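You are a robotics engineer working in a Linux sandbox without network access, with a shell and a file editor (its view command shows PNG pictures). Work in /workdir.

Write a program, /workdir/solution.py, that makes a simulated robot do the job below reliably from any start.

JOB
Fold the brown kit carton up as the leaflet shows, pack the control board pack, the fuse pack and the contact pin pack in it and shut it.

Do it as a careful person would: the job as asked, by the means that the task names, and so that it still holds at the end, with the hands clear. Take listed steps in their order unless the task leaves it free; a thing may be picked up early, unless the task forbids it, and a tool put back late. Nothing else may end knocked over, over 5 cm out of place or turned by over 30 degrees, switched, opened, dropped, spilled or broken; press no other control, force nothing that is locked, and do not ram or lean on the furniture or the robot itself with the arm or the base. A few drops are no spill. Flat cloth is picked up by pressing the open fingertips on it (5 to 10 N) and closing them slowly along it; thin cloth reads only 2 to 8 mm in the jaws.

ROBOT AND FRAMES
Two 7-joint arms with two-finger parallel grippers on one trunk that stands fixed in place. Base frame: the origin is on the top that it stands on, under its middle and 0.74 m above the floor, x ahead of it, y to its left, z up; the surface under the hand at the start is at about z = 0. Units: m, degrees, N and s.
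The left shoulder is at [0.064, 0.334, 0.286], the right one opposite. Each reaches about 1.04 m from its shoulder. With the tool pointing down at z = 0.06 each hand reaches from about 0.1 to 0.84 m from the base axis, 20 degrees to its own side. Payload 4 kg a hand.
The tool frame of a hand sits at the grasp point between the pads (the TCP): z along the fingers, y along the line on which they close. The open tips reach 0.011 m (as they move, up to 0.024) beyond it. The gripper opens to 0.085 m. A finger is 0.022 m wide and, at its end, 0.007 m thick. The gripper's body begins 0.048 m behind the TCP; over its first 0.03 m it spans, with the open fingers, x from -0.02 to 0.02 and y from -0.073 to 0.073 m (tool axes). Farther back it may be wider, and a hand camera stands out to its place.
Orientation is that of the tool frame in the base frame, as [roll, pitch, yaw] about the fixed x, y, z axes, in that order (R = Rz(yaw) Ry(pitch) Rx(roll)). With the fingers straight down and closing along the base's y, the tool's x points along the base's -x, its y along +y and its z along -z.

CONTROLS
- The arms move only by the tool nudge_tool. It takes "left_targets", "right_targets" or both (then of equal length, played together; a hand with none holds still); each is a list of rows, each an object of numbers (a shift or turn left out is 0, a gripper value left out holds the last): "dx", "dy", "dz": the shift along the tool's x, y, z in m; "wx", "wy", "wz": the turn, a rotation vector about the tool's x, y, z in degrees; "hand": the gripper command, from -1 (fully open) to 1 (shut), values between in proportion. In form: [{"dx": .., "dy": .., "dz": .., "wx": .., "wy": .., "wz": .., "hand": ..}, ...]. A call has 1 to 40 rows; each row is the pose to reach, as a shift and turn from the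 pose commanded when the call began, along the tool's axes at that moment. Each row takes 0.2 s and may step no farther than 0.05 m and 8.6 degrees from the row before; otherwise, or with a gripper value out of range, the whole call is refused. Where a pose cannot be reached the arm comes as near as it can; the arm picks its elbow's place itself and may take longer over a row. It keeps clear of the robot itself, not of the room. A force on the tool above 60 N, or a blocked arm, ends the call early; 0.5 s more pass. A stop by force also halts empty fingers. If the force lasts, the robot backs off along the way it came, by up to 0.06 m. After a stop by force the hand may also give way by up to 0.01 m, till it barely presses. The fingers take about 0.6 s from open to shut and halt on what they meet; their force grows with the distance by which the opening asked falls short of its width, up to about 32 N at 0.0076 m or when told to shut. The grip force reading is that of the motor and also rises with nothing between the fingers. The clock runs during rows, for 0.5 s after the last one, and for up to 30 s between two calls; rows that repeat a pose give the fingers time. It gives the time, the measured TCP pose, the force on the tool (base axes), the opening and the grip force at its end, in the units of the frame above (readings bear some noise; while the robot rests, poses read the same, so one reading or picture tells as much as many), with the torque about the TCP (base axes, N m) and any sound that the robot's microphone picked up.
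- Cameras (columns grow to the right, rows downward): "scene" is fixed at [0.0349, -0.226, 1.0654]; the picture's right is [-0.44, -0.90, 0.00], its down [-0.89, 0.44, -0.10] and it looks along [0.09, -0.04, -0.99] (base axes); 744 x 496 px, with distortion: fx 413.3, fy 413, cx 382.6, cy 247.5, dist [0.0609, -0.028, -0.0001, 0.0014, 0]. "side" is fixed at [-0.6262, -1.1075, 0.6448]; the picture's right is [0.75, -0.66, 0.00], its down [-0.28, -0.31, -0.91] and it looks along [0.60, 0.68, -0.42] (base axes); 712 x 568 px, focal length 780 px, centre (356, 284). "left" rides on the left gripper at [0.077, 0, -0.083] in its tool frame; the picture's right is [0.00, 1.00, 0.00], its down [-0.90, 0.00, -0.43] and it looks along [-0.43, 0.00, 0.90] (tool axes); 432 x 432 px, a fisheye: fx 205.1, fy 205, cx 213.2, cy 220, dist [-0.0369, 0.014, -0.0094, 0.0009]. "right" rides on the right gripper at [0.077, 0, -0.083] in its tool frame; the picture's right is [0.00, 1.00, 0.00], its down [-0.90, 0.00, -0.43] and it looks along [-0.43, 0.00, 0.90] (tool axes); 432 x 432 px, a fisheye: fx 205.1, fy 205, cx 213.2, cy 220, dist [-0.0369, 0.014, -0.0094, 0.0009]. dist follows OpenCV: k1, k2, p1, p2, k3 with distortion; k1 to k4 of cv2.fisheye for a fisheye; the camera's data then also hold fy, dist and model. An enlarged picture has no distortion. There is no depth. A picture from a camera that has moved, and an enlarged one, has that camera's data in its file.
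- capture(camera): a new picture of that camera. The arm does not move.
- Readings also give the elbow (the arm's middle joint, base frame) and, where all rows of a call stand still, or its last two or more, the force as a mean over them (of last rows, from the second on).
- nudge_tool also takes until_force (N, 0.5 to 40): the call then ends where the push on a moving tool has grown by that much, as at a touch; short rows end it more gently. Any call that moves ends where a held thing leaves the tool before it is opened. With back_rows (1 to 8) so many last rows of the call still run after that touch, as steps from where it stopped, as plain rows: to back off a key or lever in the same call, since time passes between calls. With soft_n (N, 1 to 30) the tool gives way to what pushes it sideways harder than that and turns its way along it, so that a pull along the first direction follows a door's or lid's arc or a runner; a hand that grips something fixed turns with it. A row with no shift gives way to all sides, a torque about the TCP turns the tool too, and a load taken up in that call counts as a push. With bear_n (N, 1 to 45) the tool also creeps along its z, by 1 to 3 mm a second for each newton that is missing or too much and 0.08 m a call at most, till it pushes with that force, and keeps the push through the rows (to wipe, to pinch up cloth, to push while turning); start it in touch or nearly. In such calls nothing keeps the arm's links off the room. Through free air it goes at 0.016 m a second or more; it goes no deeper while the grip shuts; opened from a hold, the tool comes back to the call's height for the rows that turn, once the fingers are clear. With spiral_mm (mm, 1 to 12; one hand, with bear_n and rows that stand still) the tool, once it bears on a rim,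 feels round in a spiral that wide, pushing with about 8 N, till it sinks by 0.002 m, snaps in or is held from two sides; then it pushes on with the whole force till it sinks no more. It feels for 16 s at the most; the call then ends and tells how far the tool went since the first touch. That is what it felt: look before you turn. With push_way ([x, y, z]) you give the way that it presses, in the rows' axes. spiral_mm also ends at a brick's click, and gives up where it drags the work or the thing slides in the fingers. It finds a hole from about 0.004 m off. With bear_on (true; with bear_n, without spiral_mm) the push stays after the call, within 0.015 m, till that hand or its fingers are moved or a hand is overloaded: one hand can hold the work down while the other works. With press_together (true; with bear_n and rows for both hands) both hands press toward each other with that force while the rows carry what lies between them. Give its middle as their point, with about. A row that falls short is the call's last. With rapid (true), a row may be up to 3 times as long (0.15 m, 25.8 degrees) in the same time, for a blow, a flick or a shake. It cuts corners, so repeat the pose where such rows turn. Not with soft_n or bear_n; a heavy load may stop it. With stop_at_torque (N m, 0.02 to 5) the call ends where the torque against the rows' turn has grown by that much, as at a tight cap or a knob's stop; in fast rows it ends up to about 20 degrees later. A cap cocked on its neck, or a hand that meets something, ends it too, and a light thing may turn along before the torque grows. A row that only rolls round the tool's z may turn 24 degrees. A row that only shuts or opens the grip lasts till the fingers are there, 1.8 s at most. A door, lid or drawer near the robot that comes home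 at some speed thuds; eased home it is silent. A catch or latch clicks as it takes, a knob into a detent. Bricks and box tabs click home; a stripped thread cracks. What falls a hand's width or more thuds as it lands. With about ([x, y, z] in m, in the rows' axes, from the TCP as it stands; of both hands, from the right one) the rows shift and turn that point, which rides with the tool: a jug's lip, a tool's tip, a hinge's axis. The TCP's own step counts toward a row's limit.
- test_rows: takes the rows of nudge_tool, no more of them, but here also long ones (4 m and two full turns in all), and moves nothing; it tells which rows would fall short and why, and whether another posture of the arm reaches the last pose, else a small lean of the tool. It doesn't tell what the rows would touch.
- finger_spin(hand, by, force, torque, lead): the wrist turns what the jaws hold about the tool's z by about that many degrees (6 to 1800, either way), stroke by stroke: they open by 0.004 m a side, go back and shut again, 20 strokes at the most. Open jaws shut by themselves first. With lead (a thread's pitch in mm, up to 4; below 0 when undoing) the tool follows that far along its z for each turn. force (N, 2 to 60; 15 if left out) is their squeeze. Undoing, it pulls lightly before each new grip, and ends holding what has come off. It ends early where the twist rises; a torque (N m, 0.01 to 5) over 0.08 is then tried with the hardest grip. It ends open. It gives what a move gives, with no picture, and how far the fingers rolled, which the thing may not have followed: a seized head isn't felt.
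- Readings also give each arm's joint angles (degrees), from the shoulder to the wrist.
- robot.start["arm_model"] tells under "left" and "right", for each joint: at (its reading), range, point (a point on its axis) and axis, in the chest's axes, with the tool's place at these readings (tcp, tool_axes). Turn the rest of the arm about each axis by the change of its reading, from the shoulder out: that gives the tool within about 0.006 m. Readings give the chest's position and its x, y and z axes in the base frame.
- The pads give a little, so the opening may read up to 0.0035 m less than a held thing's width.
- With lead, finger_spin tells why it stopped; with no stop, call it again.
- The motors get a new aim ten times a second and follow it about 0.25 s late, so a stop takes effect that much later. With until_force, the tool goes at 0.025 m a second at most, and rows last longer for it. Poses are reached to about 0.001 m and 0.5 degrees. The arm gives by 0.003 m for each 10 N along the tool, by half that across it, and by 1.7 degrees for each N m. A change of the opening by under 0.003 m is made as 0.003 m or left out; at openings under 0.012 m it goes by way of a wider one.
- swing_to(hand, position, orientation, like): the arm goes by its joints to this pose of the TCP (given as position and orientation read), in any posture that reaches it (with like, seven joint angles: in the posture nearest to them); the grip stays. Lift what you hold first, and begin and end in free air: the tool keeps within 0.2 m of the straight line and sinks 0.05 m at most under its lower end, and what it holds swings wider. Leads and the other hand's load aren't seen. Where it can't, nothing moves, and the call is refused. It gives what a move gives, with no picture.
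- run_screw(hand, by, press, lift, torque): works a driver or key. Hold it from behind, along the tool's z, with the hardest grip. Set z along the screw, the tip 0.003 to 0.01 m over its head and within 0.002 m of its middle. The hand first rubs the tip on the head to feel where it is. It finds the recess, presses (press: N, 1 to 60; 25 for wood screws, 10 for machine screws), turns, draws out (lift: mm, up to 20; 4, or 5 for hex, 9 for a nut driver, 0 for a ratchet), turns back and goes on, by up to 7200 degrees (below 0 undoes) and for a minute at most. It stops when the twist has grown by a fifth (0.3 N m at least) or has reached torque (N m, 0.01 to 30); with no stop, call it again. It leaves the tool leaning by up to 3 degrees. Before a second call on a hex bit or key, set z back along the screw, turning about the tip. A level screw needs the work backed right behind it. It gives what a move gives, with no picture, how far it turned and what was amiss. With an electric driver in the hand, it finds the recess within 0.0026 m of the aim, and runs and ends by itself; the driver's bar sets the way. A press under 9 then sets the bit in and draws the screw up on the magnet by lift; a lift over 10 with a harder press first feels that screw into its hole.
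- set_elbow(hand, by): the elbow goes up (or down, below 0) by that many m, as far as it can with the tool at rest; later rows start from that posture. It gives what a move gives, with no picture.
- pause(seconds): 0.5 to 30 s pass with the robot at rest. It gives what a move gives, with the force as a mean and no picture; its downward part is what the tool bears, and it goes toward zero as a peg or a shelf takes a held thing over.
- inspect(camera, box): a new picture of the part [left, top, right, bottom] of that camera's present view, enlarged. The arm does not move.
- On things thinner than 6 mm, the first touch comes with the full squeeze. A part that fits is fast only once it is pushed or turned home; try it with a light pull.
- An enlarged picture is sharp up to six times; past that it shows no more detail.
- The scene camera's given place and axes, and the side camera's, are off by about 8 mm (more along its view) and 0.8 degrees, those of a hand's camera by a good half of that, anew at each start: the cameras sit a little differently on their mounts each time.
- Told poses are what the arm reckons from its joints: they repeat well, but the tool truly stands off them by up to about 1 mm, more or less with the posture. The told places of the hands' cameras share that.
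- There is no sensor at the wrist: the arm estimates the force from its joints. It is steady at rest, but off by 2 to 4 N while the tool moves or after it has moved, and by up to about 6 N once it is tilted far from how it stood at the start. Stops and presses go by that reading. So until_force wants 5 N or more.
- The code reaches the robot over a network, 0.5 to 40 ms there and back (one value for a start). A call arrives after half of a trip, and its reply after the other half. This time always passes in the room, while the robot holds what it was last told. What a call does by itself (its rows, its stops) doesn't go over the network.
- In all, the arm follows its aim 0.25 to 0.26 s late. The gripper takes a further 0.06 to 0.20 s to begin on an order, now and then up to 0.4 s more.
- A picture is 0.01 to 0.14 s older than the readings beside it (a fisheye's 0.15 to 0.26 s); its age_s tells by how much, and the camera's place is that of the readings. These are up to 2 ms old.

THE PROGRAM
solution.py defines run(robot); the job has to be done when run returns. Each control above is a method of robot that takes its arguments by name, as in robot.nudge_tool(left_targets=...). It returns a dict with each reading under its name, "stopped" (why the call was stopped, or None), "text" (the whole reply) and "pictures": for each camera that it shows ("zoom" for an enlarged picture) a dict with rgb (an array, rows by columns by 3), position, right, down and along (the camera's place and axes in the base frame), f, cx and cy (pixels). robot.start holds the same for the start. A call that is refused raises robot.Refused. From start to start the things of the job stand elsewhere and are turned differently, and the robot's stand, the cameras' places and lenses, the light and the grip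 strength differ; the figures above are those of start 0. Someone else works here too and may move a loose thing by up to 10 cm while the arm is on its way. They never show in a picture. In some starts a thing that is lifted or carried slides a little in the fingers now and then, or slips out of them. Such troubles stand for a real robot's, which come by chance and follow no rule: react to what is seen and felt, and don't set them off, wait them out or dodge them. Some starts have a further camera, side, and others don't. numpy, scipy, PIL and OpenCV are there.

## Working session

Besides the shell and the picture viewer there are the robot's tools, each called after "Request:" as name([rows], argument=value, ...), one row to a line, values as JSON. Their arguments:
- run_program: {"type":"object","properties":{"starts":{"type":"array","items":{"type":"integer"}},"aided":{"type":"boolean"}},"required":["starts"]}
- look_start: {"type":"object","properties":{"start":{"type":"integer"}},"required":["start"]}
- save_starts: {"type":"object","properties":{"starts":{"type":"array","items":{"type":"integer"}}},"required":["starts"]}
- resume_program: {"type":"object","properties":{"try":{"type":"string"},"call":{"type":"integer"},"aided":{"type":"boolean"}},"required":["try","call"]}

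Start 0 reads:
time: 0.0
left_position: [0.5377, -0.0792, 0.3128]
left_orientation: [180.0, 0.0, -179.9]
left_force: [0.0, 0.0, 0.0]
left_moment: [0.0, 0.0, 0.0]
left_grip_width: 0.0851
left_grasp_force: 0.1
left_joint angles: [41.5, 49.8, 4.1, 28.2, -3.2, 102.1, 140.5]
left_elbow: [0.305, 0.1207, 0.557]
right_position: [0.4165, -0.4685, 0.3116]
right_orientation: [180.0, 0.0, -179.9]
right_force: [0.0, 0.0, 0.0]
right_moment: [0.0, 0.0, 0.0]
right_grip_width: 0.0851
right_grasp_force: 0.1
right_joint angles: [15.9, 12.6, 46.8, 94.9, -9.5, 76.5, -147.5]
right_elbow: [0.1549, -0.3109, 0.6949]
chest position: [0.0, -0.0, 0.2858]
chest axes: [[1.0, 0.0004, 0.0], [-0.0004, 1.0, 0.0], [0.0, 0.0, 1.0]]
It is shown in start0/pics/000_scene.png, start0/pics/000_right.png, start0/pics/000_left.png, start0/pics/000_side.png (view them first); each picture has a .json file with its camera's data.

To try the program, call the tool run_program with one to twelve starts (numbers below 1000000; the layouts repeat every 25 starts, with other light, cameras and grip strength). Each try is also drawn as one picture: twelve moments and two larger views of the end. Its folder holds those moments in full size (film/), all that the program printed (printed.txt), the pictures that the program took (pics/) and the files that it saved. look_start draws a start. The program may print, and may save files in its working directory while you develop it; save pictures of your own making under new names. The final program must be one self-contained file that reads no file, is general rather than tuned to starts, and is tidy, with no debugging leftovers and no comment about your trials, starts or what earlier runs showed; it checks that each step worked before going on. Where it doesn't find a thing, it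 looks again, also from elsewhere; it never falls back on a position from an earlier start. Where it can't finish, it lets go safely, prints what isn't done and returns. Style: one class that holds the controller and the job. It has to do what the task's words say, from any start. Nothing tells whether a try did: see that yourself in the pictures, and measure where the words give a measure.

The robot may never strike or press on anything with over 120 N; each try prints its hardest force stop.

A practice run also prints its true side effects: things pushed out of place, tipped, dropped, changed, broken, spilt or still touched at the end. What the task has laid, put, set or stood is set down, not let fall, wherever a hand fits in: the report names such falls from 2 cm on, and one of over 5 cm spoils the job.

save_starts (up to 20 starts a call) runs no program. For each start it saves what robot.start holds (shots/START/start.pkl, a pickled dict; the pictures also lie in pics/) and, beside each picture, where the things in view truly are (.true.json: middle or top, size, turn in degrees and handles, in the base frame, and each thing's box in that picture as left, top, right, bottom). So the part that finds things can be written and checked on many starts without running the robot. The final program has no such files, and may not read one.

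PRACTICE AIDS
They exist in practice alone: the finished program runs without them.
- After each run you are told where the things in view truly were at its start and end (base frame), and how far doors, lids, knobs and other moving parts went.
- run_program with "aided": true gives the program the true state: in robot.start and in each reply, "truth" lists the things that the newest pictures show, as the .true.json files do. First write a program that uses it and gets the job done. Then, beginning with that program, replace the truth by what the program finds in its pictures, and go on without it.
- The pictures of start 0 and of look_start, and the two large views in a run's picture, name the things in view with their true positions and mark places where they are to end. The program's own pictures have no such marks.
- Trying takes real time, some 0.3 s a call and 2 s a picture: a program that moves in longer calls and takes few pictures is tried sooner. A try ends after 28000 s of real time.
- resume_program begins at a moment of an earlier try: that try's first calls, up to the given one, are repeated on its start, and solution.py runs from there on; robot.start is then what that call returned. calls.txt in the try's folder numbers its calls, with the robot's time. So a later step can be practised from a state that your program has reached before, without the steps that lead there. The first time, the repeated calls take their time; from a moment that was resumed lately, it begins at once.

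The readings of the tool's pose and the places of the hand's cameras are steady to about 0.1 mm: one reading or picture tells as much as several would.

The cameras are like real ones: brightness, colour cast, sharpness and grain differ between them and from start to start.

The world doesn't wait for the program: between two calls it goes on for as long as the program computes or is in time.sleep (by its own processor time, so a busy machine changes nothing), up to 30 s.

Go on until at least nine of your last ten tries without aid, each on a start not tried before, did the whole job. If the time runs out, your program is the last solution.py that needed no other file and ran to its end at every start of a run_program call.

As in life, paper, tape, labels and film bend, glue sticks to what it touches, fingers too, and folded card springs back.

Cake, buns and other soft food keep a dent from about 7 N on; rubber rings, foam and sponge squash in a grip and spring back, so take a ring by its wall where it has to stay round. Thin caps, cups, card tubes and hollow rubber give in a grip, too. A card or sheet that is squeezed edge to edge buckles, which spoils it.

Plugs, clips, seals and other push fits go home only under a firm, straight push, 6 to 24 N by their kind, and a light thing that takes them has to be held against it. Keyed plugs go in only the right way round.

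```bash
cd /workdir; ls -laR . | head -50; cat start0/pics/*.json
```

```text
.:
total 16
drwxr-xr-x  4 agent agent 4096 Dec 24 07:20 .
drwxr-xr-x 22 root  root  4096 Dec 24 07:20 ..
drwxr-xr-x  2 agent agent 4096 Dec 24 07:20 pics
drwxr-xr-x  3 agent agent 4096 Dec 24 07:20 start0

./pics:
total 8
drwxr-xr-x 2 agent agent 4096 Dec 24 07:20 .
drwxr-xr-x 4 agent agent 4096 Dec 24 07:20 ..

./start0:
total 12
drwxr-xr-x 3 agent agent 4096 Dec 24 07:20 .
drwxr-xr-x 4 agent agent 4096 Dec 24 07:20 ..
drwxr-xr-x 2 agent agent 4096 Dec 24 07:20 pics

./start0/pics:
total 1504
drwxr-xr-x 2 agent agent   4096 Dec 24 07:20 .
drwxr-xr-x 3 agent agent   4096 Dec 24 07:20 ..
-rw-r--r-- 1 agent agent    271 Jan  1  1970 000_left.json
-rw-r--r-- 1 agent agent 208384 Jan  1  1970 000_left.png
-rw-r--r-- 1 agent agent    271 Jan  1  1970 000_right.json
-rw-r--r-- 1 agent agent 269550 Jan  1  1970 000_right.png
-rw-r--r-- 1 agent agent    276 Jan  1  1970 000_scene.json
-rw-r--r-- 1 agent agent 468189 Jan  1  1970 000_scene.png
-rw-r--r-- 1 agent agent    199 Jan  1  1970 000_side.json
-rw-r--r-- 1 agent agent 565117 Jan  1  1970 000_side.png
{"position": [0.4612, -0.0798, 0.3967], "right": [0.0003, 1.0, 0.0017], "down": [0.9029, -0.001, 0.4299], "along": [0.4299, 0.0014, -0.9029], "f": 205.1, "cx": 213.2, "cy": 220.0, "fy": 205.0, "dist": [-0.0369, 0.014, -0.0094, 0.0009], "model": "fisheye", "age_s": 0.189}{"position": [0.3405, -0.4681, 0.3964], "right": [0.0005, 1.0, 0.001], "down": [0.9026, -0.0009, 0.4306], "along": [0.4306, 0.0007, -0.9025], "f": 205.1, "cx": 213.2, "cy": 220.0, "fy": 205.0, "dist": [-0.0369, 0.014, -0.0094, 0.0009], "model": "fisheye", "age_s": 0.175}{"position": [0.0349, -0.226, 1.0654], "right": [-0.4442, -0.8959, 0.0], "down": [-0.8913, 0.4419, -0.1014], "along":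 [0.0908, -0.045, -0.9948], "f": 413.3, "cx": 382.6, "cy": 247.5, "fy": 413.0, "dist": [0.0609, -0.028, -0.0001, 0.0014, 0], "model": "radial", "age_s": 0.025}{"position": [-0.6262, -1.1075, 0.6448], "right": [0.7504, -0.661, 0.0], "down": [-0.2761, -0.3134, -0.9086], "along": [0.6006, 0.6818, -0.4177], "f": 780.3, "cx": 356.0, "cy": 284.0, "age_s": 0.037}
```

View /workdir/start0/pics/000_scene.png

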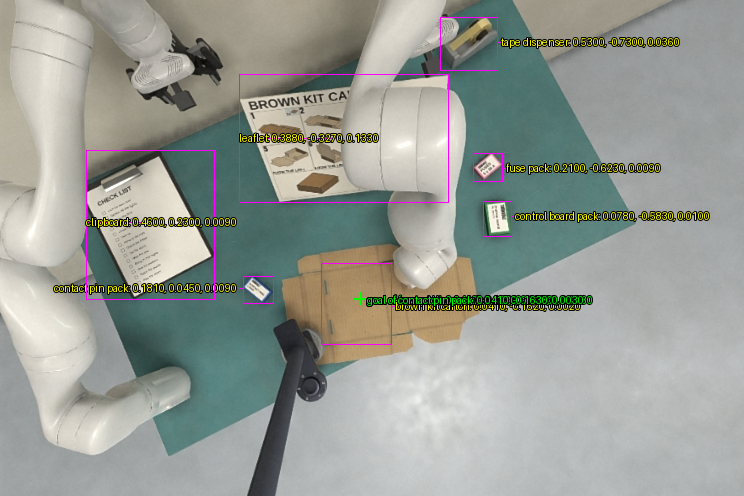

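View /workdir/start0/pics/000_right.png

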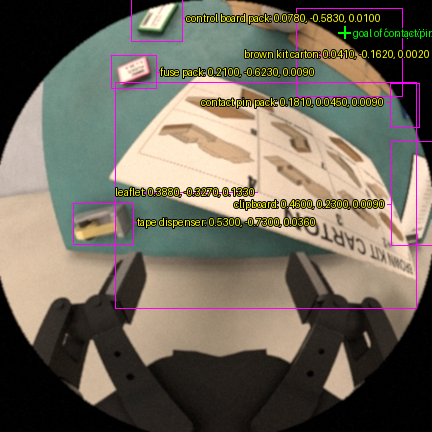

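View /workdir/start0/pics/000_left.png

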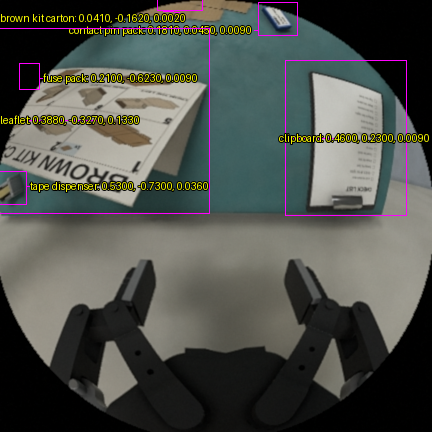

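View /workdir/start0/pics/000_side.png

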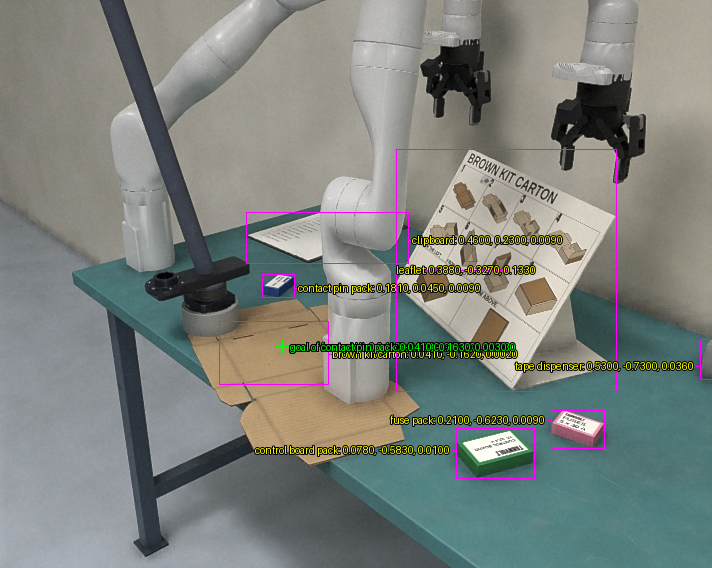

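Request:
save_starts(starts=[0,1,2,3,4,5,6,7,8,9,10,11,12,13,14,15,16,17,18,19])

```text
shots/0: start.pkl, pics/000_scene.true.json, pics/000_right.true.json, pics/000_left.true.json, pics/000_side.true.json
shots/1: start.pkl, pics/000_scene.true.json, pics/000_right.true.json, pics/000_left.true.json, pics/000_side.true.json
shots/2: start.pkl, pics/000_scene.true.json, pics/000_right.true.json, pics/000_left.true.json, pics/000_side.true.json
shots/3: start.pkl, pics/000_scene.true.json, pics/000_right.true.json, pics/000_left.true.json, pics/000_side.true.json
shots/4: start.pkl, pics/000_scene.true.json, pics/000_right.true.json, pics/000_left.true.json, pics/000_side.true.json
shots/5: start.pkl, pics/000_scene.true.json, pics/000_right.true.json, pics/000_left.true.json, pics/000_side.true.json
shots/6: start.pkl, pics/000_scene.true.json, pics/000_right.true.json, pics/000_left.true.json, pics/000_side.true.json
shots/7: start.pkl, pics/000_scene.true.json, pics/000_right.true.json, pics/000_left.true.json, pics/000_side.true.json
shots/8: start.pkl, pics/000_scene.true.json, pics/000_right.true.json, pics/000_left.true.json, pics/000_side.true.json
shots/9: start.pkl, pics/000_scene.true.json, pics/000_right.true.json, pics/000_left.true.json, pics/000_side.true.json
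shots/10: start.pkl, pics/000_scene.true.json, pics/000_right.true.json, pics/000_left.true.json, pics/000_side.true.json
shots/11: start.pkl, pics/000_scene.true.json, pics/000_right.true.json, pics/000_left.true.json, pics/000_side.true.json
shots/12: start.pkl, pics/000_scene.true.json, pics/000_right.true.json, pics/000_left.true.json, pics/000_side.true.json
shots/13: start.pkl, pics/000_scene.true.json, pics/000_right.true.json, pics/000_left.true.json, pics/000_side.true.json
shots/14: start.pkl, pics/000_scene.true.json, pics/000_right.true.json, pics/000_left.true.json, pics/000_side.true.json
shots/15: start.pkl, pics/000_scene.true.json, pics/000_right.true.json, pics/000_left.true.json, pics/000_side.true.json
shots/16: start.pkl, pics/000_scene.true.json, pics/000_right.true.json, pics/000_left.true.json, pics/000_side.true.json
shots/17: start.pkl, pics/000_scene.true.json, pics/000_right.true.json, pics/000_left.true.json, pics/000_side.true.json
shots/18: start.pkl, pics/000_scene.true.json, pics/000_right.true.json, pics/000_left.true.json, pics/000_side.true.json
shots/19: start.pkl, pics/000_scene.true.json, pics/000_right.true.json, pics/000_left.true.json, pics/000_side.true.json
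```

Request:
look_start(start=1)

```text
time: 0.0
left_position: [0.4623, 0.5941, 0.2914]
left_orientation: [179.9, 0.0, 180.0]
left_force: [0.0, 0.0, 0.0]
left_moment: [0.0, 0.0, 0.0]
left_grip_width: 0.0853
left_grasp_force: 0.1
left_joint angles: [-14.9, 25.6, 29.3, 78.9, -12.3, 78.6, -135.8]
left_elbow: [0.2367, 0.3829, 0.6641]
right_position: [0.3757, 0.0101, 0.2498]
right_orientation: [180.0, 0.0, -179.9]
right_force: [0.0, 0.0, 0.0]
right_moment: [0.0, 0.0, 0.0]
right_grip_width: 0.0853
right_grasp_force: 0.1
right_joint angles: [45.5, 23.9, -2.2, 86.8, 1.0, 69.2, 132.3]
right_elbow: [0.183, -0.2119, 0.671]
chest position: [0.0, -0.0001, 0.2857]
chest axes: [[1.0, -0.0002, 0.0], [0.0002, 1.0, 0.0], [0.0, 0.0, 1.0]]
pictures: runs/002_start1/pics/000_scene.png, runs/002_start1/pics/000_right.png, runs/002_start1/pics/000_left.png, runs/002_start1/pics/000_side.png
```

```bash
cd /workdir; ls shots/0 shots/0/pics; cat shots/0/pics/000_scene.true.json; echo; python3 -c "
import pickle
d=pickle.load(open('shots/0/start.pkl','rb'))
for k,v in d.items():
    if k!='pictures': print(k, v)
print({k:list(v) for k,v in d['pictures'].items()})
"; nproc; free -g; python3 -V; pip list 2>/dev/null
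```

```text
shots/0:
pics
start.pkl

shots/0/pics:
000_left.json
000_left.png
000_left.true.json
000_right.json
000_right.png
000_right.true.json
000_scene.json
000_scene.png
000_scene.true.json
000_side.json
000_side.png
000_side.true.json
{"time_s": 0.0, "things": [{"name": "brown kit carton", "centre": [0.041, -0.162, 0.002], "size": [0.183, 0.153, 0.003], "yaw": 162.0, "tilt": 0, "foot_top_z": [0.0, 0.003], "box": [321, 263, 391, 344]}, {"name": "control board pack", "centre": [0.078, -0.583, 0.01], "size": [0.085, 0.056, 0.02], "yaw": 160.0, "tilt": 0, "foot_top_z": [0.0, 0.02], "box": [483, 201, 511, 236]}, {"name": "brown kit carton inside", "top": [0.041, -0.163, 0.003], "size": [0.156, 0.116], "yaw": 162.0}, {"name": "fuse pack", "centre": [0.21, -0.623, 0.009], "size": [0.06, 0.04, 0.018], "yaw": -76.0, "tilt": 0, "foot_top_z": [0.0, 0.018], "box": [473, 153, 502, 181]}, {"name": "contact pin pack", "centre": [0.181, 0.045, 0.009], "size": [0.065, 0.036, 0.018], "yaw": -155.0, "tilt": 0, "foot_top_z": [0.0, 0.018], "box": [243, 276, 273, 303]}, {"name": "leaflet", "centre": [0.388, -0.327, 0.133], "size": [0.42, 0.193, 0.265], "yaw": -109.0, "tilt": 0, "foot_top_z": [0.0, 0.265], "box": [239, 74, 448, 202]}, {"name": "tape dispenser", "centre": [0.53, -0.73, 0.036], "size": [0.15, 0.058, 0.072], "yaw": -80.0, "tilt": 0, "foot_top_z": [0.0, 0.072], "box": [440, 17, 497, 70]}, {"name": "clipboard", "centre": [0.46, 0.23, 0.009], "size": [0.228, 0.32, 0.018], "yaw": -87.0, "tilt": 0, "foot_top_z": [0.0, 0.018], "box": [86, 150, 214, 299]}]}
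stopped None
text time: 0.0
left_position: [0.5377, -0.0792, 0.3128]
left_orientation: [180.0, 0.0, -179.9]
left_force: [0.0, 0.0, 0.0]
left_moment: [0.0, 0.0, 0.0]
left_grip_width: 0.0851
left_grasp_force: 0.1
left_joint angles: [41.5, 49.8, 4.1, 28.2, -3.2, 102.1, 140.5]
left_elbow: [0.305, 0.1207, 0.557]
right_position: [0.4165, -0.4685, 0.3116]
right_orientation: [180.0, 0.0, -179.9]
right_force: [0.0, 0.0, 0.0]
right_moment: [0.0, 0.0, 0.0]
right_grip_width: 0.0851
right_grasp_force: 0.1
right_joint angles: [15.9, 12.6, 46.8, 94.9, -9.5, 76.5, -147.5]
right_elbow: [0.1549, -0.3109, 0.6949]
chest position: [0.0, -0.0, 0.2858]
chest axes: [[1.0, 0.0004, 0.0], [-0.0004, 1.0, 0.0], [0.0, 0.0, 1.0]]
time 0.0
left_position [0.5377, -0.0792, 0.3128]
left_orientation [180.0, 0.0, -179.9]
left_force [0.0, 0.0, 0.0]
left_moment [0.0, 0.0, 0.0]
left_grip_width 0.0851
left_grasp_force 0.1
left_joint angles [41.5, 49.8, 4.1, 28.2, -3.2, 102.1, 140.5]
left_elbow [0.305, 0.1207, 0.557]
right_position [0.4165, -0.4685, 0.3116]
right_orientation [180.0, 0.0, -179.9]
right_force [0.0, 0.0, 0.0]
right_moment [0.0, 0.0, 0.0]
right_grip_width 0.0851
right_grasp_force 0.1
right_joint angles [15.9, 12.6, 46.8, 94.9, -9.5, 76.5, -147.5]
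right_elbow [0.1549, -0.3109, 0.6949]
chest position [0.0, -0.0, 0.2858]
chest axes [[1.0, 0.0004, 0.0], [-0.0004, 1.0, 0.0], [0.0, 0.0, 1.0]]
arm_model {'left': {'at': [41.45, 49.81, 4.11, 28.2, -3.2, 102.11, 140.47], 'range': [[-175.0, 175.0], [-126.0, 126.0], [-175.0, 175.0], [2.0, 145.0], [-175.0, 175.0], [-117.0, 117.0], [-175.0, 175.0]], 'point': [[0.06, 0.33, -0.1283], [0.0636, 0.334, 0.0], [0.1882, 0.2324, 0.1358], [0.3047, 0.1211, 0.2712], [0.4581, -0.0135, 0.3144], [0.5379, -0.0795, 0.3365], [0.5377, -0.0795, 0.169]], 'axis': [[0.0, 0.0, -1.0], [0.662, 0.7495, 0.0], [0.5725, -0.5057, 0.6453], [0.6256, 0.7782, 0.0547], [0.755, -0.6217, 0.2087], [0.6356, 0.772, 0.0002], [-0.0007, 0.0008, -1.0]], 'slides': [False, False, False, False, False, False, False], 'tcp': [0.5376, -0.0793, 0.027], 'tool_axes': [[-1.0, -0.0011, 0.0007], [-0.0011, 1.0, 0.0008], [-0.0007, 0.0008, -1.0]]}, 'right': {'at': [15.89, 12.63, 46.78, 94.95, -9.46, 76.51, -147.52], 'range': [[-175.0, 175.0], [-126.0, 126.0], [-175.0, 175.0], [2.0, 145.0], [-175.0, 175.0], [-117.0, 117.0], [-175.0, 175.0]], 'point': [[0.06, -0.33, -0.1283], [0.0615, -0.3352, 0.0], [0.1075, -0.3287, 0.2053], [0.1549, -0.3107, 0.4096], [0.3291, -0.4139, 0.36], [0.4162, -0.4689, 0.3352], [0.4163, -0.4687, 0.1678]], 'axis': [[0.0, 0.0, 1.0], [-0.2739, 0.9618, 0.0], [-0.2103, -0.0599, -0.9758], [0.4964, 0.8533, -0.1594], [-0.8209, 0.5212, 0.2333], [0.5361, 0.8442, 0.0004], [-0.0002, -0.0003, 1.0]], 'slides': [False, False, False, False, False, False, False], 'tcp': [0.4164, -0.4687, 0.0257], 'tool_axes': [[-1.0, -0.0011, -0.0002], [-0.0011, 1.0, 0.0003], [0.0002, 0.0003, -1.0]]}}
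{'scene': ['position', 'right', 'down', 'along', 'f', 'cx', 'cy', 'fy', 'dist', 'model', 'age_s', 'rgb'], 'right': ['position', 'right', 'down', 'along', 'f', 'cx', 'cy', 'fy', 'dist', 'model', 'age_s', 'rgb'], 'left': ['position', 'right', 'down', 'along', 'f', 'cx', 'cy', 'fy', 'dist', 'model', 'age_s', 'rgb'], 'side': ['position', 'right', 'down', 'along', 'f', 'cx', 'cy', 'age_s', 'rgb']}
2
               total        used        free      shared  buff/cache   available
Mem:               3           0           3           0           0           3
Swap:              0           0           0
Python 3.13.15
```

View /workdir/runs/002_start1/pics/000_scene.png

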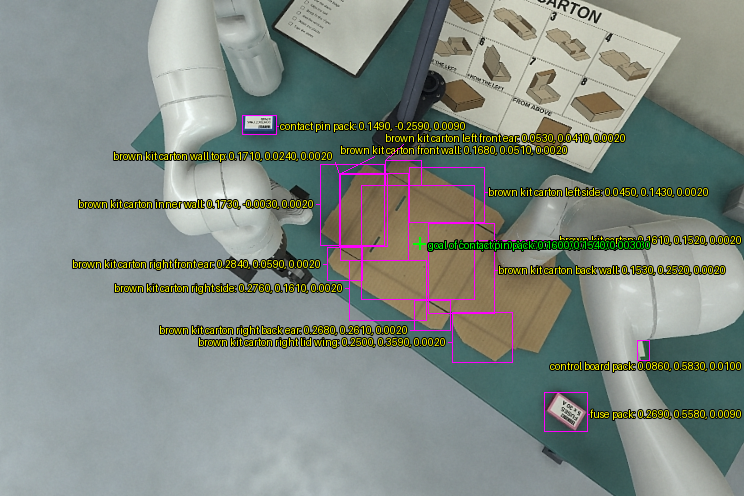

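View /workdir/runs/002_start1/pics/000_side.png

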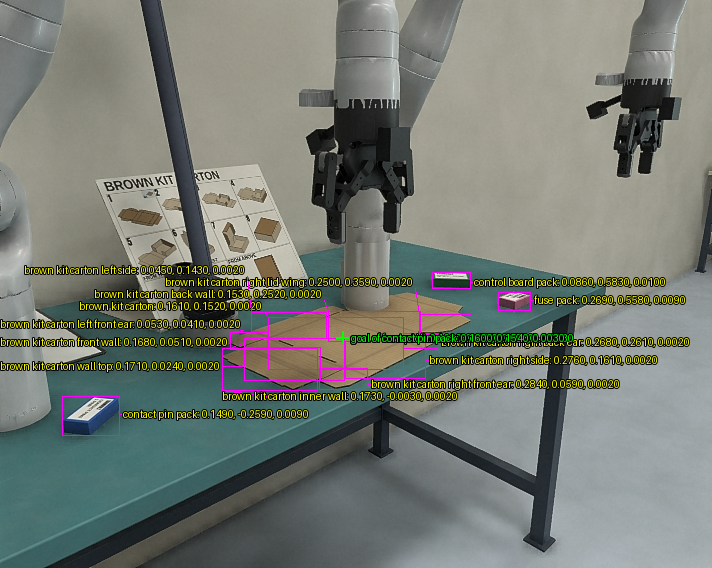

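Request:
save_starts(starts=[20,21,22,23,24,25,26,27,28,29,30,31,50,51,75,76,100,101,125,126])

```text
shots/20: start.pkl, pics/000_scene.true.json, pics/000_right.true.json, pics/000_left.true.json, pics/000_side.true.json
shots/21: start.pkl, pics/000_scene.true.json, pics/000_right.true.json, pics/000_left.true.json, pics/000_side.true.json
shots/22: start.pkl, pics/000_scene.true.json, pics/000_right.true.json, pics/000_left.true.json, pics/000_side.true.json
shots/23: start.pkl, pics/000_scene.true.json, pics/000_right.true.json, pics/000_left.true.json, pics/000_side.true.json
shots/24: start.pkl, pics/000_scene.true.json, pics/000_right.true.json, pics/000_left.true.json, pics/000_side.true.json
shots/25: start.pkl, pics/000_scene.true.json, pics/000_right.true.json, pics/000_left.true.json, pics/000_side.true.json
shots/26: start.pkl, pics/000_scene.true.json, pics/000_right.true.json, pics/000_left.true.json, pics/000_side.true.json
shots/27: start.pkl, pics/000_scene.true.json, pics/000_right.true.json, pics/000_left.true.json, pics/000_side.true.json
shots/28: start.pkl, pics/000_scene.true.json, pics/000_right.true.json, pics/000_left.true.json, pics/000_side.true.json
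shots/29: start.pkl, pics/000_scene.true.json, pics/000_right.true.json, pics/000_left.true.json, pics/000_side.true.json
shots/30: start.pkl, pics/000_scene.true.json, pics/000_right.true.json, pics/000_left.true.json, pics/000_side.true.json
shots/31: start.pkl, pics/000_scene.true.json, pics/000_right.true.json, pics/000_left.true.json, pics/000_side.true.json
shots/50: start.pkl, pics/000_scene.true.json, pics/000_right.true.json, pics/000_left.true.json, pics/000_side.true.json
shots/51: start.pkl, pics/000_scene.true.json, pics/000_right.true.json, pics/000_left.true.json, pics/000_side.true.json
shots/75: start.pkl, pics/000_scene.true.json, pics/000_right.true.json, pics/000_left.true.json, pics/000_side.true.json
shots/76: start.pkl, pics/000_scene.true.json, pics/000_right.true.json, pics/000_left.true.json, pics/000_side.true.json
shots/100: start.pkl, pics/000_scene.true.json, pics/000_right.true.json, pics/000_left.true.json, pics/000_side.true.json
shots/101: start.pkl, pics/000_scene.true.json, pics/000_right.true.json, pics/000_left.true.json, pics/000_side.true.json
shots/125: start.pkl, pics/000_scene.true.json, pics/000_right.true.json, pics/000_left.true.json, pics/000_side.true.json
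shots/126: start.pkl, pics/000_scene.true.json, pics/000_right.true.json, pics/000_left.true.json, pics/000_side.true.json
```

```bash
cd /workdir; mkdir -p dev; cat > dev/sheet.py <<'E'
import pickle,sys,numpy as np,cv2
from PIL import Image,ImageDraw
def sheet(ids,cam,out,cols=3,sc=0.7):
    ims=[]
    for i in ids:
        d=pickle.load(open(f'shots/{i}/start.pkl','rb'))
        if cam not in d['pictures']: continue
        im=Image.fromarray(d['pictures'][cam]['rgb']); im=im.resize((int(im.width*sc),int(im.height*sc)),Image.LANCZOS)
        ImageDraw.Draw(im).text((5,5),str(i),fill=(255,0,0),font_size=24); ims.append(im)
    w=max(i.width for i in ims);h=max(i.height for i in ims)
    S=Image.new('RGB',(w*cols,h*((len(ims)+cols-1)//cols)))
    for k,im in enumerate(ims): S.paste(im,(k%cols*w,k//cols*h))
    S.save(out)
if __name__=='__main__':
    sheet(range(0,12),'scene','dev/s1.png')
    sheet(range(12,20),'scene','dev/s2.png')
E
python3 dev/sheet.py; python3 - <<'E'
import json,pickle,glob
for i in range(20):
    d=pickle.load(open(f'shots/{i}/start.pkl','rb'))
    T={}
    for f in glob.glob(f'shots/{i}/pics/*.true.json'):
        for t in json.load(open(f))['things']: T[t['name']]=t
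    print(i,list(d['pictures']),d['pictures']['scene']['position'],d['left_position'],d['right_position'])
    for n,t in T.items():
        if n.startswith('brown kit carton ') and 'inside' not in n: continue
        print('   ',n,t.get('centre',t.get('top')),t['size'],t['yaw'])
E
```

```text
0 ['scene', 'right', 'left', 'side'] [ 0.0349 -0.226   1.0654] [0.5377, -0.0792, 0.3128] [0.4165, -0.4685, 0.3116]
    brown kit carton [0.041, -0.162, 0.002] [0.183, 0.153, 0.003] 162.0
    control board pack [0.078, -0.583, 0.01] [0.085, 0.056, 0.02] 160.0
    brown kit carton inside [0.041, -0.163, 0.003] [0.156, 0.116] 162.0
    fuse pack [0.21, -0.623, 0.009] [0.06, 0.04, 0.018] -76.0
    contact pin pack [0.181, 0.045, 0.009] [0.065, 0.036, 0.018] -155.0
    leaflet [0.388, -0.327, 0.133] [0.42, 0.193, 0.265] -109.0
    tape dispenser [0.53, -0.73, 0.036] [0.15, 0.058, 0.072] -80.0
    clipboard [0.46, 0.23, 0.009] [0.228, 0.32, 0.018] -87.0
1 ['scene', 'right', 'left', 'side'] [0.4246 0.2527 1.1108] [0.4623, 0.5941, 0.2914] [0.3757, 0.0101, 0.2498]
    brown kit carton [0.161, 0.152, 0.002] [0.183, 0.153, 0.003] 4.0
    control board pack [0.086, 0.583, 0.01] [0.085, 0.056, 0.02] 41.0
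    brown kit carton inside [0.16, 0.154, 0.003] [0.156, 0.116] 4.0
    fuse pack [0.269, 0.558, 0.009] [0.06, 0.04, 0.018] -89.0
    contact pin pack [0.149, -0.259, 0.009] [0.065, 0.036, 0.018] -54.0
2 ['scene', 'right', 'left', 'side'] [ 0.2807 -0.23    1.1243] [0.3755, -0.0208, 0.2329] [0.0692, -0.8058, 0.3092]
    brown kit carton [0.137, -0.155, 0.002] [0.183, 0.153, 0.003] 174.0
    control board pack [0.081, -0.558, 0.01] [0.085, 0.056, 0.02] 154.0
    brown kit carton inside [0.137, -0.157, 0.003] [0.156, 0.116] 174.0
    fuse pack [0.184, -0.591, 0.009] [0.06, 0.04, 0.018] 45.0
    contact pin pack [0.139, 0.141, 0.009] [0.065, 0.036, 0.018] -156.0
    leaflet [0.431, -0.336, 0.133] [0.42, 0.193, 0.265] -94.0
    clipboard [0.46, 0.23, 0.009] [0.228, 0.32, 0.018] -87.0
3 ['scene', 'right', 'left', 'side'] [0.0088 0.3931 1.4601] [0.4101, 0.5065, 0.2729] [0.3766, 0.0162, 0.2425]
    brown kit carton [0.081, 0.158, 0.002] [0.183, 0.153, 0.003] -11.0
    control board pack [0.25, 0.544, 0.01] [0.085, 0.056, 0.02] 97.0
    brown kit carton inside [0.082, 0.159, 0.003] [0.156, 0.116] -11.0
    fuse pack [0.115, 0.582, 0.009] [0.06, 0.04, 0.018] 85.0
    contact pin pack [0.217, -0.206, 0.009] [0.065, 0.036, 0.018] 161.0
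4 ['scene', 'right', 'left', 'side'] [-0.1151 -0.0872  1.1136] [0.5294, 0.4549, 0.296] [0.4579, -0.0439, 0.243]
    brown kit carton [0.196, 0.115, 0.002] [0.183, 0.153, 0.003] -168.0
    control board pack [0.173, -0.288, 0.01] [0.085, 0.056, 0.02] 99.0
    brown kit carton inside [0.196, 0.114, 0.003] [0.156, 0.116] -168.0
    fuse pack [0.02, -0.162, 0.009] [0.06, 0.04, 0.018] -122.0
    contact pin pack [0.188, 0.455, 0.009] [0.065, 0.036, 0.018] 101.0
    leaflet [0.468, 0.193, 0.133] [0.42, 0.193, 0.265] -94.0
    clipboard [0.46, 0.63, 0.009] [0.228, 0.32, 0.018] -87.0
    tape dispenser [0.53, -0.33, 0.036] [0.15, 0.058, 0.072] -80.0
5 ['scene', 'right', 'left', 'side'] [ 0.3893 -0.1139  1.0703] [0.4578, 0.0468, 0.2659] [0.4485, -0.3074, 0.2912]
    brown kit carton [0.224, -0.134, 0.002] [0.183, 0.153, 0.003] -3.0
    control board pack [0.197, 0.263, 0.01] [0.085, 0.056, 0.02] 39.0
    brown kit carton inside [0.224, -0.132, 0.003] [0.156, 0.116] -3.0
    fuse pack [0.318, 0.268, 0.009] [0.06, 0.04, 0.018] -61.0
    contact pin pack [0.278, -0.442, 0.009] [0.065, 0.036, 0.018] 5.0
6 ['scene', 'right', 'left', 'side'] [ 0.2461 -0.3611  1.1427] [0.3761, -0.0214, 0.2384] [0.0648, -0.8017, 0.2387]
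    brown kit carton [0.15, -0.149, 0.002] [0.183, 0.153, 0.003] 171.0
    control board pack [0.15, -0.666, 0.01] [0.085, 0.056, 0.02] -56.0
    brown kit carton inside [0.15, -0.151, 0.003] [0.156, 0.116] 171.0
    fuse pack [0.079, -0.548, 0.009] [0.06, 0.04, 0.018] -89.0
    contact pin pack [0.102, 0.176, 0.009] [0.065, 0.036, 0.018] -7.0
    leaflet [0.465, -0.23, 0.133] [0.42, 0.193, 0.265] -90.0
    clipboard [0.46, 0.23, 0.009] [0.228, 0.32, 0.018] -87.0
7 ['scene', 'right', 'left', 'side'] [ 0.3375 -0.0124  1.0747] [0.4721, 0.2691, 0.2581] [0.4406, -0.1305, 0.2641]
    brown kit carton [0.193, -0.024, 0.002] [0.183, 0.153, 0.003] -37.0
    control board pack [0.249, 0.299, 0.01] [0.085, 0.056, 0.02] -21.0
    brown kit carton inside [0.194, -0.022, 0.003] [0.156, 0.116] -37.0
    fuse pack [0.076, 0.202, 0.009] [0.06, 0.04, 0.018] -173.0
    contact pin pack [0.249, -0.275, 0.009] [0.065, 0.036, 0.018] -34.0
8 ['scene', 'right', 'left', 'side'] [-0.2626 -0.2338  1.3541] [0.3732, -0.0495, 0.2614] [0.4164, -0.5943, 0.3161]
    brown kit carton [0.102, -0.155, 0.002] [0.183, 0.153, 0.003] -174.0
    control board pack [0.27, -0.575, 0.01] [0.085, 0.056, 0.02] 112.0
    brown kit carton inside [0.102, -0.157, 0.003] [0.156, 0.116] -174.0
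    fuse pack [0.045, -0.641, 0.009] [0.06, 0.04, 0.018] -130.0
    contact pin pack [0.229, 0.116, 0.009] [0.065, 0.036, 0.018] 93.0
    leaflet [0.386, -0.165, 0.133] [0.42, 0.193, 0.265] -77.0
    tape dispenser [0.53, -0.73, 0.036] [0.15, 0.058, 0.072] -80.0
    clipboard [0.46, 0.23, 0.009] [0.228, 0.32, 0.018] -87.0
9 ['scene', 'right', 'left', 'side'] [ 0.3763 -0.2027  1.0335] [0.5422, 0.0343, 0.3315] [0.4129, -0.353, 0.317]
    brown kit carton [0.247, -0.14, 0.002] [0.183, 0.153, 0.003] 1.0
    control board pack [0.272, 0.276, 0.01] [0.085, 0.056, 0.02] 76.0
    brown kit carton inside [0.247, -0.138, 0.003] [0.156, 0.116] 1.0
    fuse pack [0.078, 0.138, 0.009] [0.06, 0.04, 0.018] -92.0
    contact pin pack [0.254, -0.38, 0.009] [0.065, 0.036, 0.018] -10.0
10 ['scene', 'right', 'left', 'side'] [-0.0338 -0.1631  1.15  ] [0.3768, -0.002, 0.2951] [0.4604, -0.5335, 0.2414]
    brown kit carton [0.034, -0.142, 0.002] [0.183, 0.153, 0.003] -177.0
    control board pack [0.175, -0.568, 0.01] [0.085, 0.056, 0.02] 13.0
    brown kit carton inside [0.034, -0.144, 0.003] [0.156, 0.116] -177.0
    fuse pack [-0.006, -0.602, 0.009] [0.06, 0.04, 0.018] -30.0
    contact pin pack [0.001, 0.183, 0.009] [0.065, 0.036, 0.018] -53.0
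    leaflet [0.33, -0.131, 0.133] [0.42, 0.193, 0.265] -93.0
    tape dispenser [0.43, -0.73, 0.036] [0.15, 0.058, 0.072] -80.0
    clipboard [0.36, 0.23, 0.009] [0.228, 0.32, 0.018] -87.0
11 ['scene', 'right', 'left', 'side'] [ 0.2659 -0.3214  1.1398] [0.5431, -0.0126, 0.3133] [0.1691, -0.6624, 0.3203]
    brown kit carton [0.151, -0.158, 0.002] [0.183, 0.153, 0.003] 177.0
    control board pack [0.262, -0.596, 0.01] [0.085, 0.056, 0.02] 170.0
    brown kit carton inside [0.151, -0.159, 0.003] [0.156, 0.116] 177.0
    fuse pack [0.098, -0.561, 0.009] [0.06, 0.04, 0.018] -22.0
    contact pin pack [0.071, 0.087, 0.009] [0.065, 0.036, 0.018] -2.0
    leaflet [0.382, -0.256, 0.133] [0.42, 0.193, 0.265] -92.0
    clipboard [0.46, 0.23, 0.009] [0.228, 0.32, 0.018] -87.0
12 ['scene', 'right', 'left', 'side'] [0.469  0.1808 1.0833] [0.4314, 0.6032, 0.314] [0.3693, 0.0715, 0.3417]
    brown kit carton [0.135, 0.155, 0.002] [0.183, 0.153, 0.003] 9.0
    control board pack [-0.009, 0.59, 0.01] [0.085, 0.056, 0.02] -82.0
    brown kit carton inside [0.134, 0.157, 0.003] [0.156, 0.116] 9.0
    fuse pack [0.202, 0.519, 0.009] [0.06, 0.04, 0.018] -4.0
    contact pin pack [0.232, -0.235, 0.009] [0.065, 0.036, 0.018] -180.0
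13 ['scene', 'right', 'left', 'side'] [-0.0266 -0.1037  1.4287] [0.3688, -0.0742, 0.3351] [0.4578, -0.4968, 0.2654]
    brown kit carton [0.077, -0.156, 0.002] [0.183, 0.153, 0.003] 171.0
    control board pack [0.238, -0.563, 0.01] [0.085, 0.056, 0.02] -147.0
    brown kit carton inside [0.077, -0.158, 0.003] [0.156, 0.116] 171.0
    fuse pack [0.132, -0.721, 0.009] [0.06, 0.04, 0.018] -96.0
    contact pin pack [0.173, 0.132, 0.009] [0.065, 0.036, 0.018] 113.0
    leaflet [0.48, -0.316, 0.133] [0.42, 0.193, 0.265] -87.0
    tape dispenser [0.53, -0.73, 0.036] [0.15, 0.058, 0.072] -80.0
14 ['scene', 'right', 'left', 'side'] [0.3254 0.1711 1.0964] [0.3898, 0.4911, 0.2985] [0.3723, 0.055, 0.3378]
    brown kit carton [0.109, 0.172, 0.002] [0.183, 0.153, 0.003] -14.0
    control board pack [0.103, 0.686, 0.01] [0.085, 0.056, 0.02] -178.0
    brown kit carton inside [0.109, 0.174, 0.003] [0.156, 0.116] -14.0
    fuse pack [0.251, 0.509, 0.009] [0.06, 0.04, 0.018] 12.0
    contact pin pack [0.281, 0.031, 0.009] [0.065, 0.036, 0.018] 92.0
15 ['scene', 'right', 'left', 'side'] [-0.0603  0.0178  1.0432] [0.5291, 0.5558, 0.2319] [0.3735, 0.0452, 0.31]
    brown kit carton [0.126, 0.147, 0.002] [0.183, 0.153, 0.003] -4.0
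    control board pack [-0.014, 0.607, 0.01] [0.085, 0.056, 0.02] -58.0
    brown kit carton inside [0.127, 0.148, 0.003] [0.156, 0.116] -4.0
    fuse pack [0.195, 0.646, 0.009] [0.06, 0.04, 0.018] 156.0
    contact pin pack [0.024, -0.116, 0.009] [0.065, 0.036, 0.018] -30.0
16 ['scene', 'right', 'left', 'side'] [ 0.4836 -0.0193  1.0594] [0.538, -0.0773, 0.311] [0.4043, -0.5321, 0.3044]
    brown kit carton [0.233, -0.298, 0.002] [0.183, 0.153, 0.003] 14.0
    control board pack [0.035, 0.133, 0.01] [0.085, 0.056, 0.02] 83.0
    brown kit carton inside [0.233, -0.297, 0.003] [0.156, 0.116] 14.0
    fuse pack [0.172, 0.081, 0.009] [0.06, 0.04, 0.018] -9.0
    contact pin pack [0.097, -0.637, 0.009] [0.065, 0.036, 0.018] 123.0
17 ['scene', 'right', 'left', 'side'] [ 0.3756 -0.1392  1.1446] [0.5413, -0.0556, 0.3097] [0.4186, -0.6253, 0.2954]
    brown kit carton [0.057, -0.159, 0.002] [0.183, 0.153, 0.003] -14.0
    control board pack [0.149, 0.223, 0.01] [0.085, 0.056, 0.02] 136.0
    brown kit carton inside [0.058, -0.157, 0.003] [0.156, 0.116] -14.0
    fuse pack [-0.004, 0.254, 0.009] [0.06, 0.04, 0.018] -169.0
    contact pin pack [0.214, -0.361, 0.009] [0.065, 0.036, 0.018] -15.0
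18 ['scene', 'right', 'left', 'side'] [0.3854 0.1578 1.1   ] [0.4321, 0.6159, 0.2415] [0.3719, 0.0568, 0.296]
    brown kit carton [0.094, 0.144, 0.002] [0.183, 0.153, 0.003] 5.0
    control board pack [0.048, 0.549, 0.01] [0.085, 0.056, 0.02] -45.0
    brown kit carton inside [0.094, 0.146, 0.003] [0.156, 0.116] 5.0
    fuse pack [0.193, 0.541, 0.009] [0.06, 0.04, 0.018] -137.0
    contact pin pack [0.08, -0.172, 0.009] [0.065, 0.036, 0.018] 133.0
19 ['scene', 'right', 'left', 'side'] [-0.3607 -0.2775  1.376 ] [0.3689, -0.0715, 0.3214] [0.4835, -0.576, 0.2482]
    brown kit carton [0.051, -0.16, 0.002] [0.183, 0.153, 0.003] -163.0
    control board pack [-0.002, -0.598, 0.01] [0.085, 0.056, 0.02] -15.0
    brown kit carton inside [0.051, -0.162, 0.003] [0.156, 0.116] -163.0
    fuse pack [0.235, -0.619, 0.009] [0.06, 0.04, 0.018] 3.0
    contact pin pack [0.083, 0.113, 0.009] [0.065, 0.036, 0.018] -160.0
    leaflet [0.395, -0.202, 0.133] [0.42, 0.193, 0.265] -102.0
    tape dispenser [0.53, -0.73, 0.036] [0.15, 0.058, 0.072] -80.0
```

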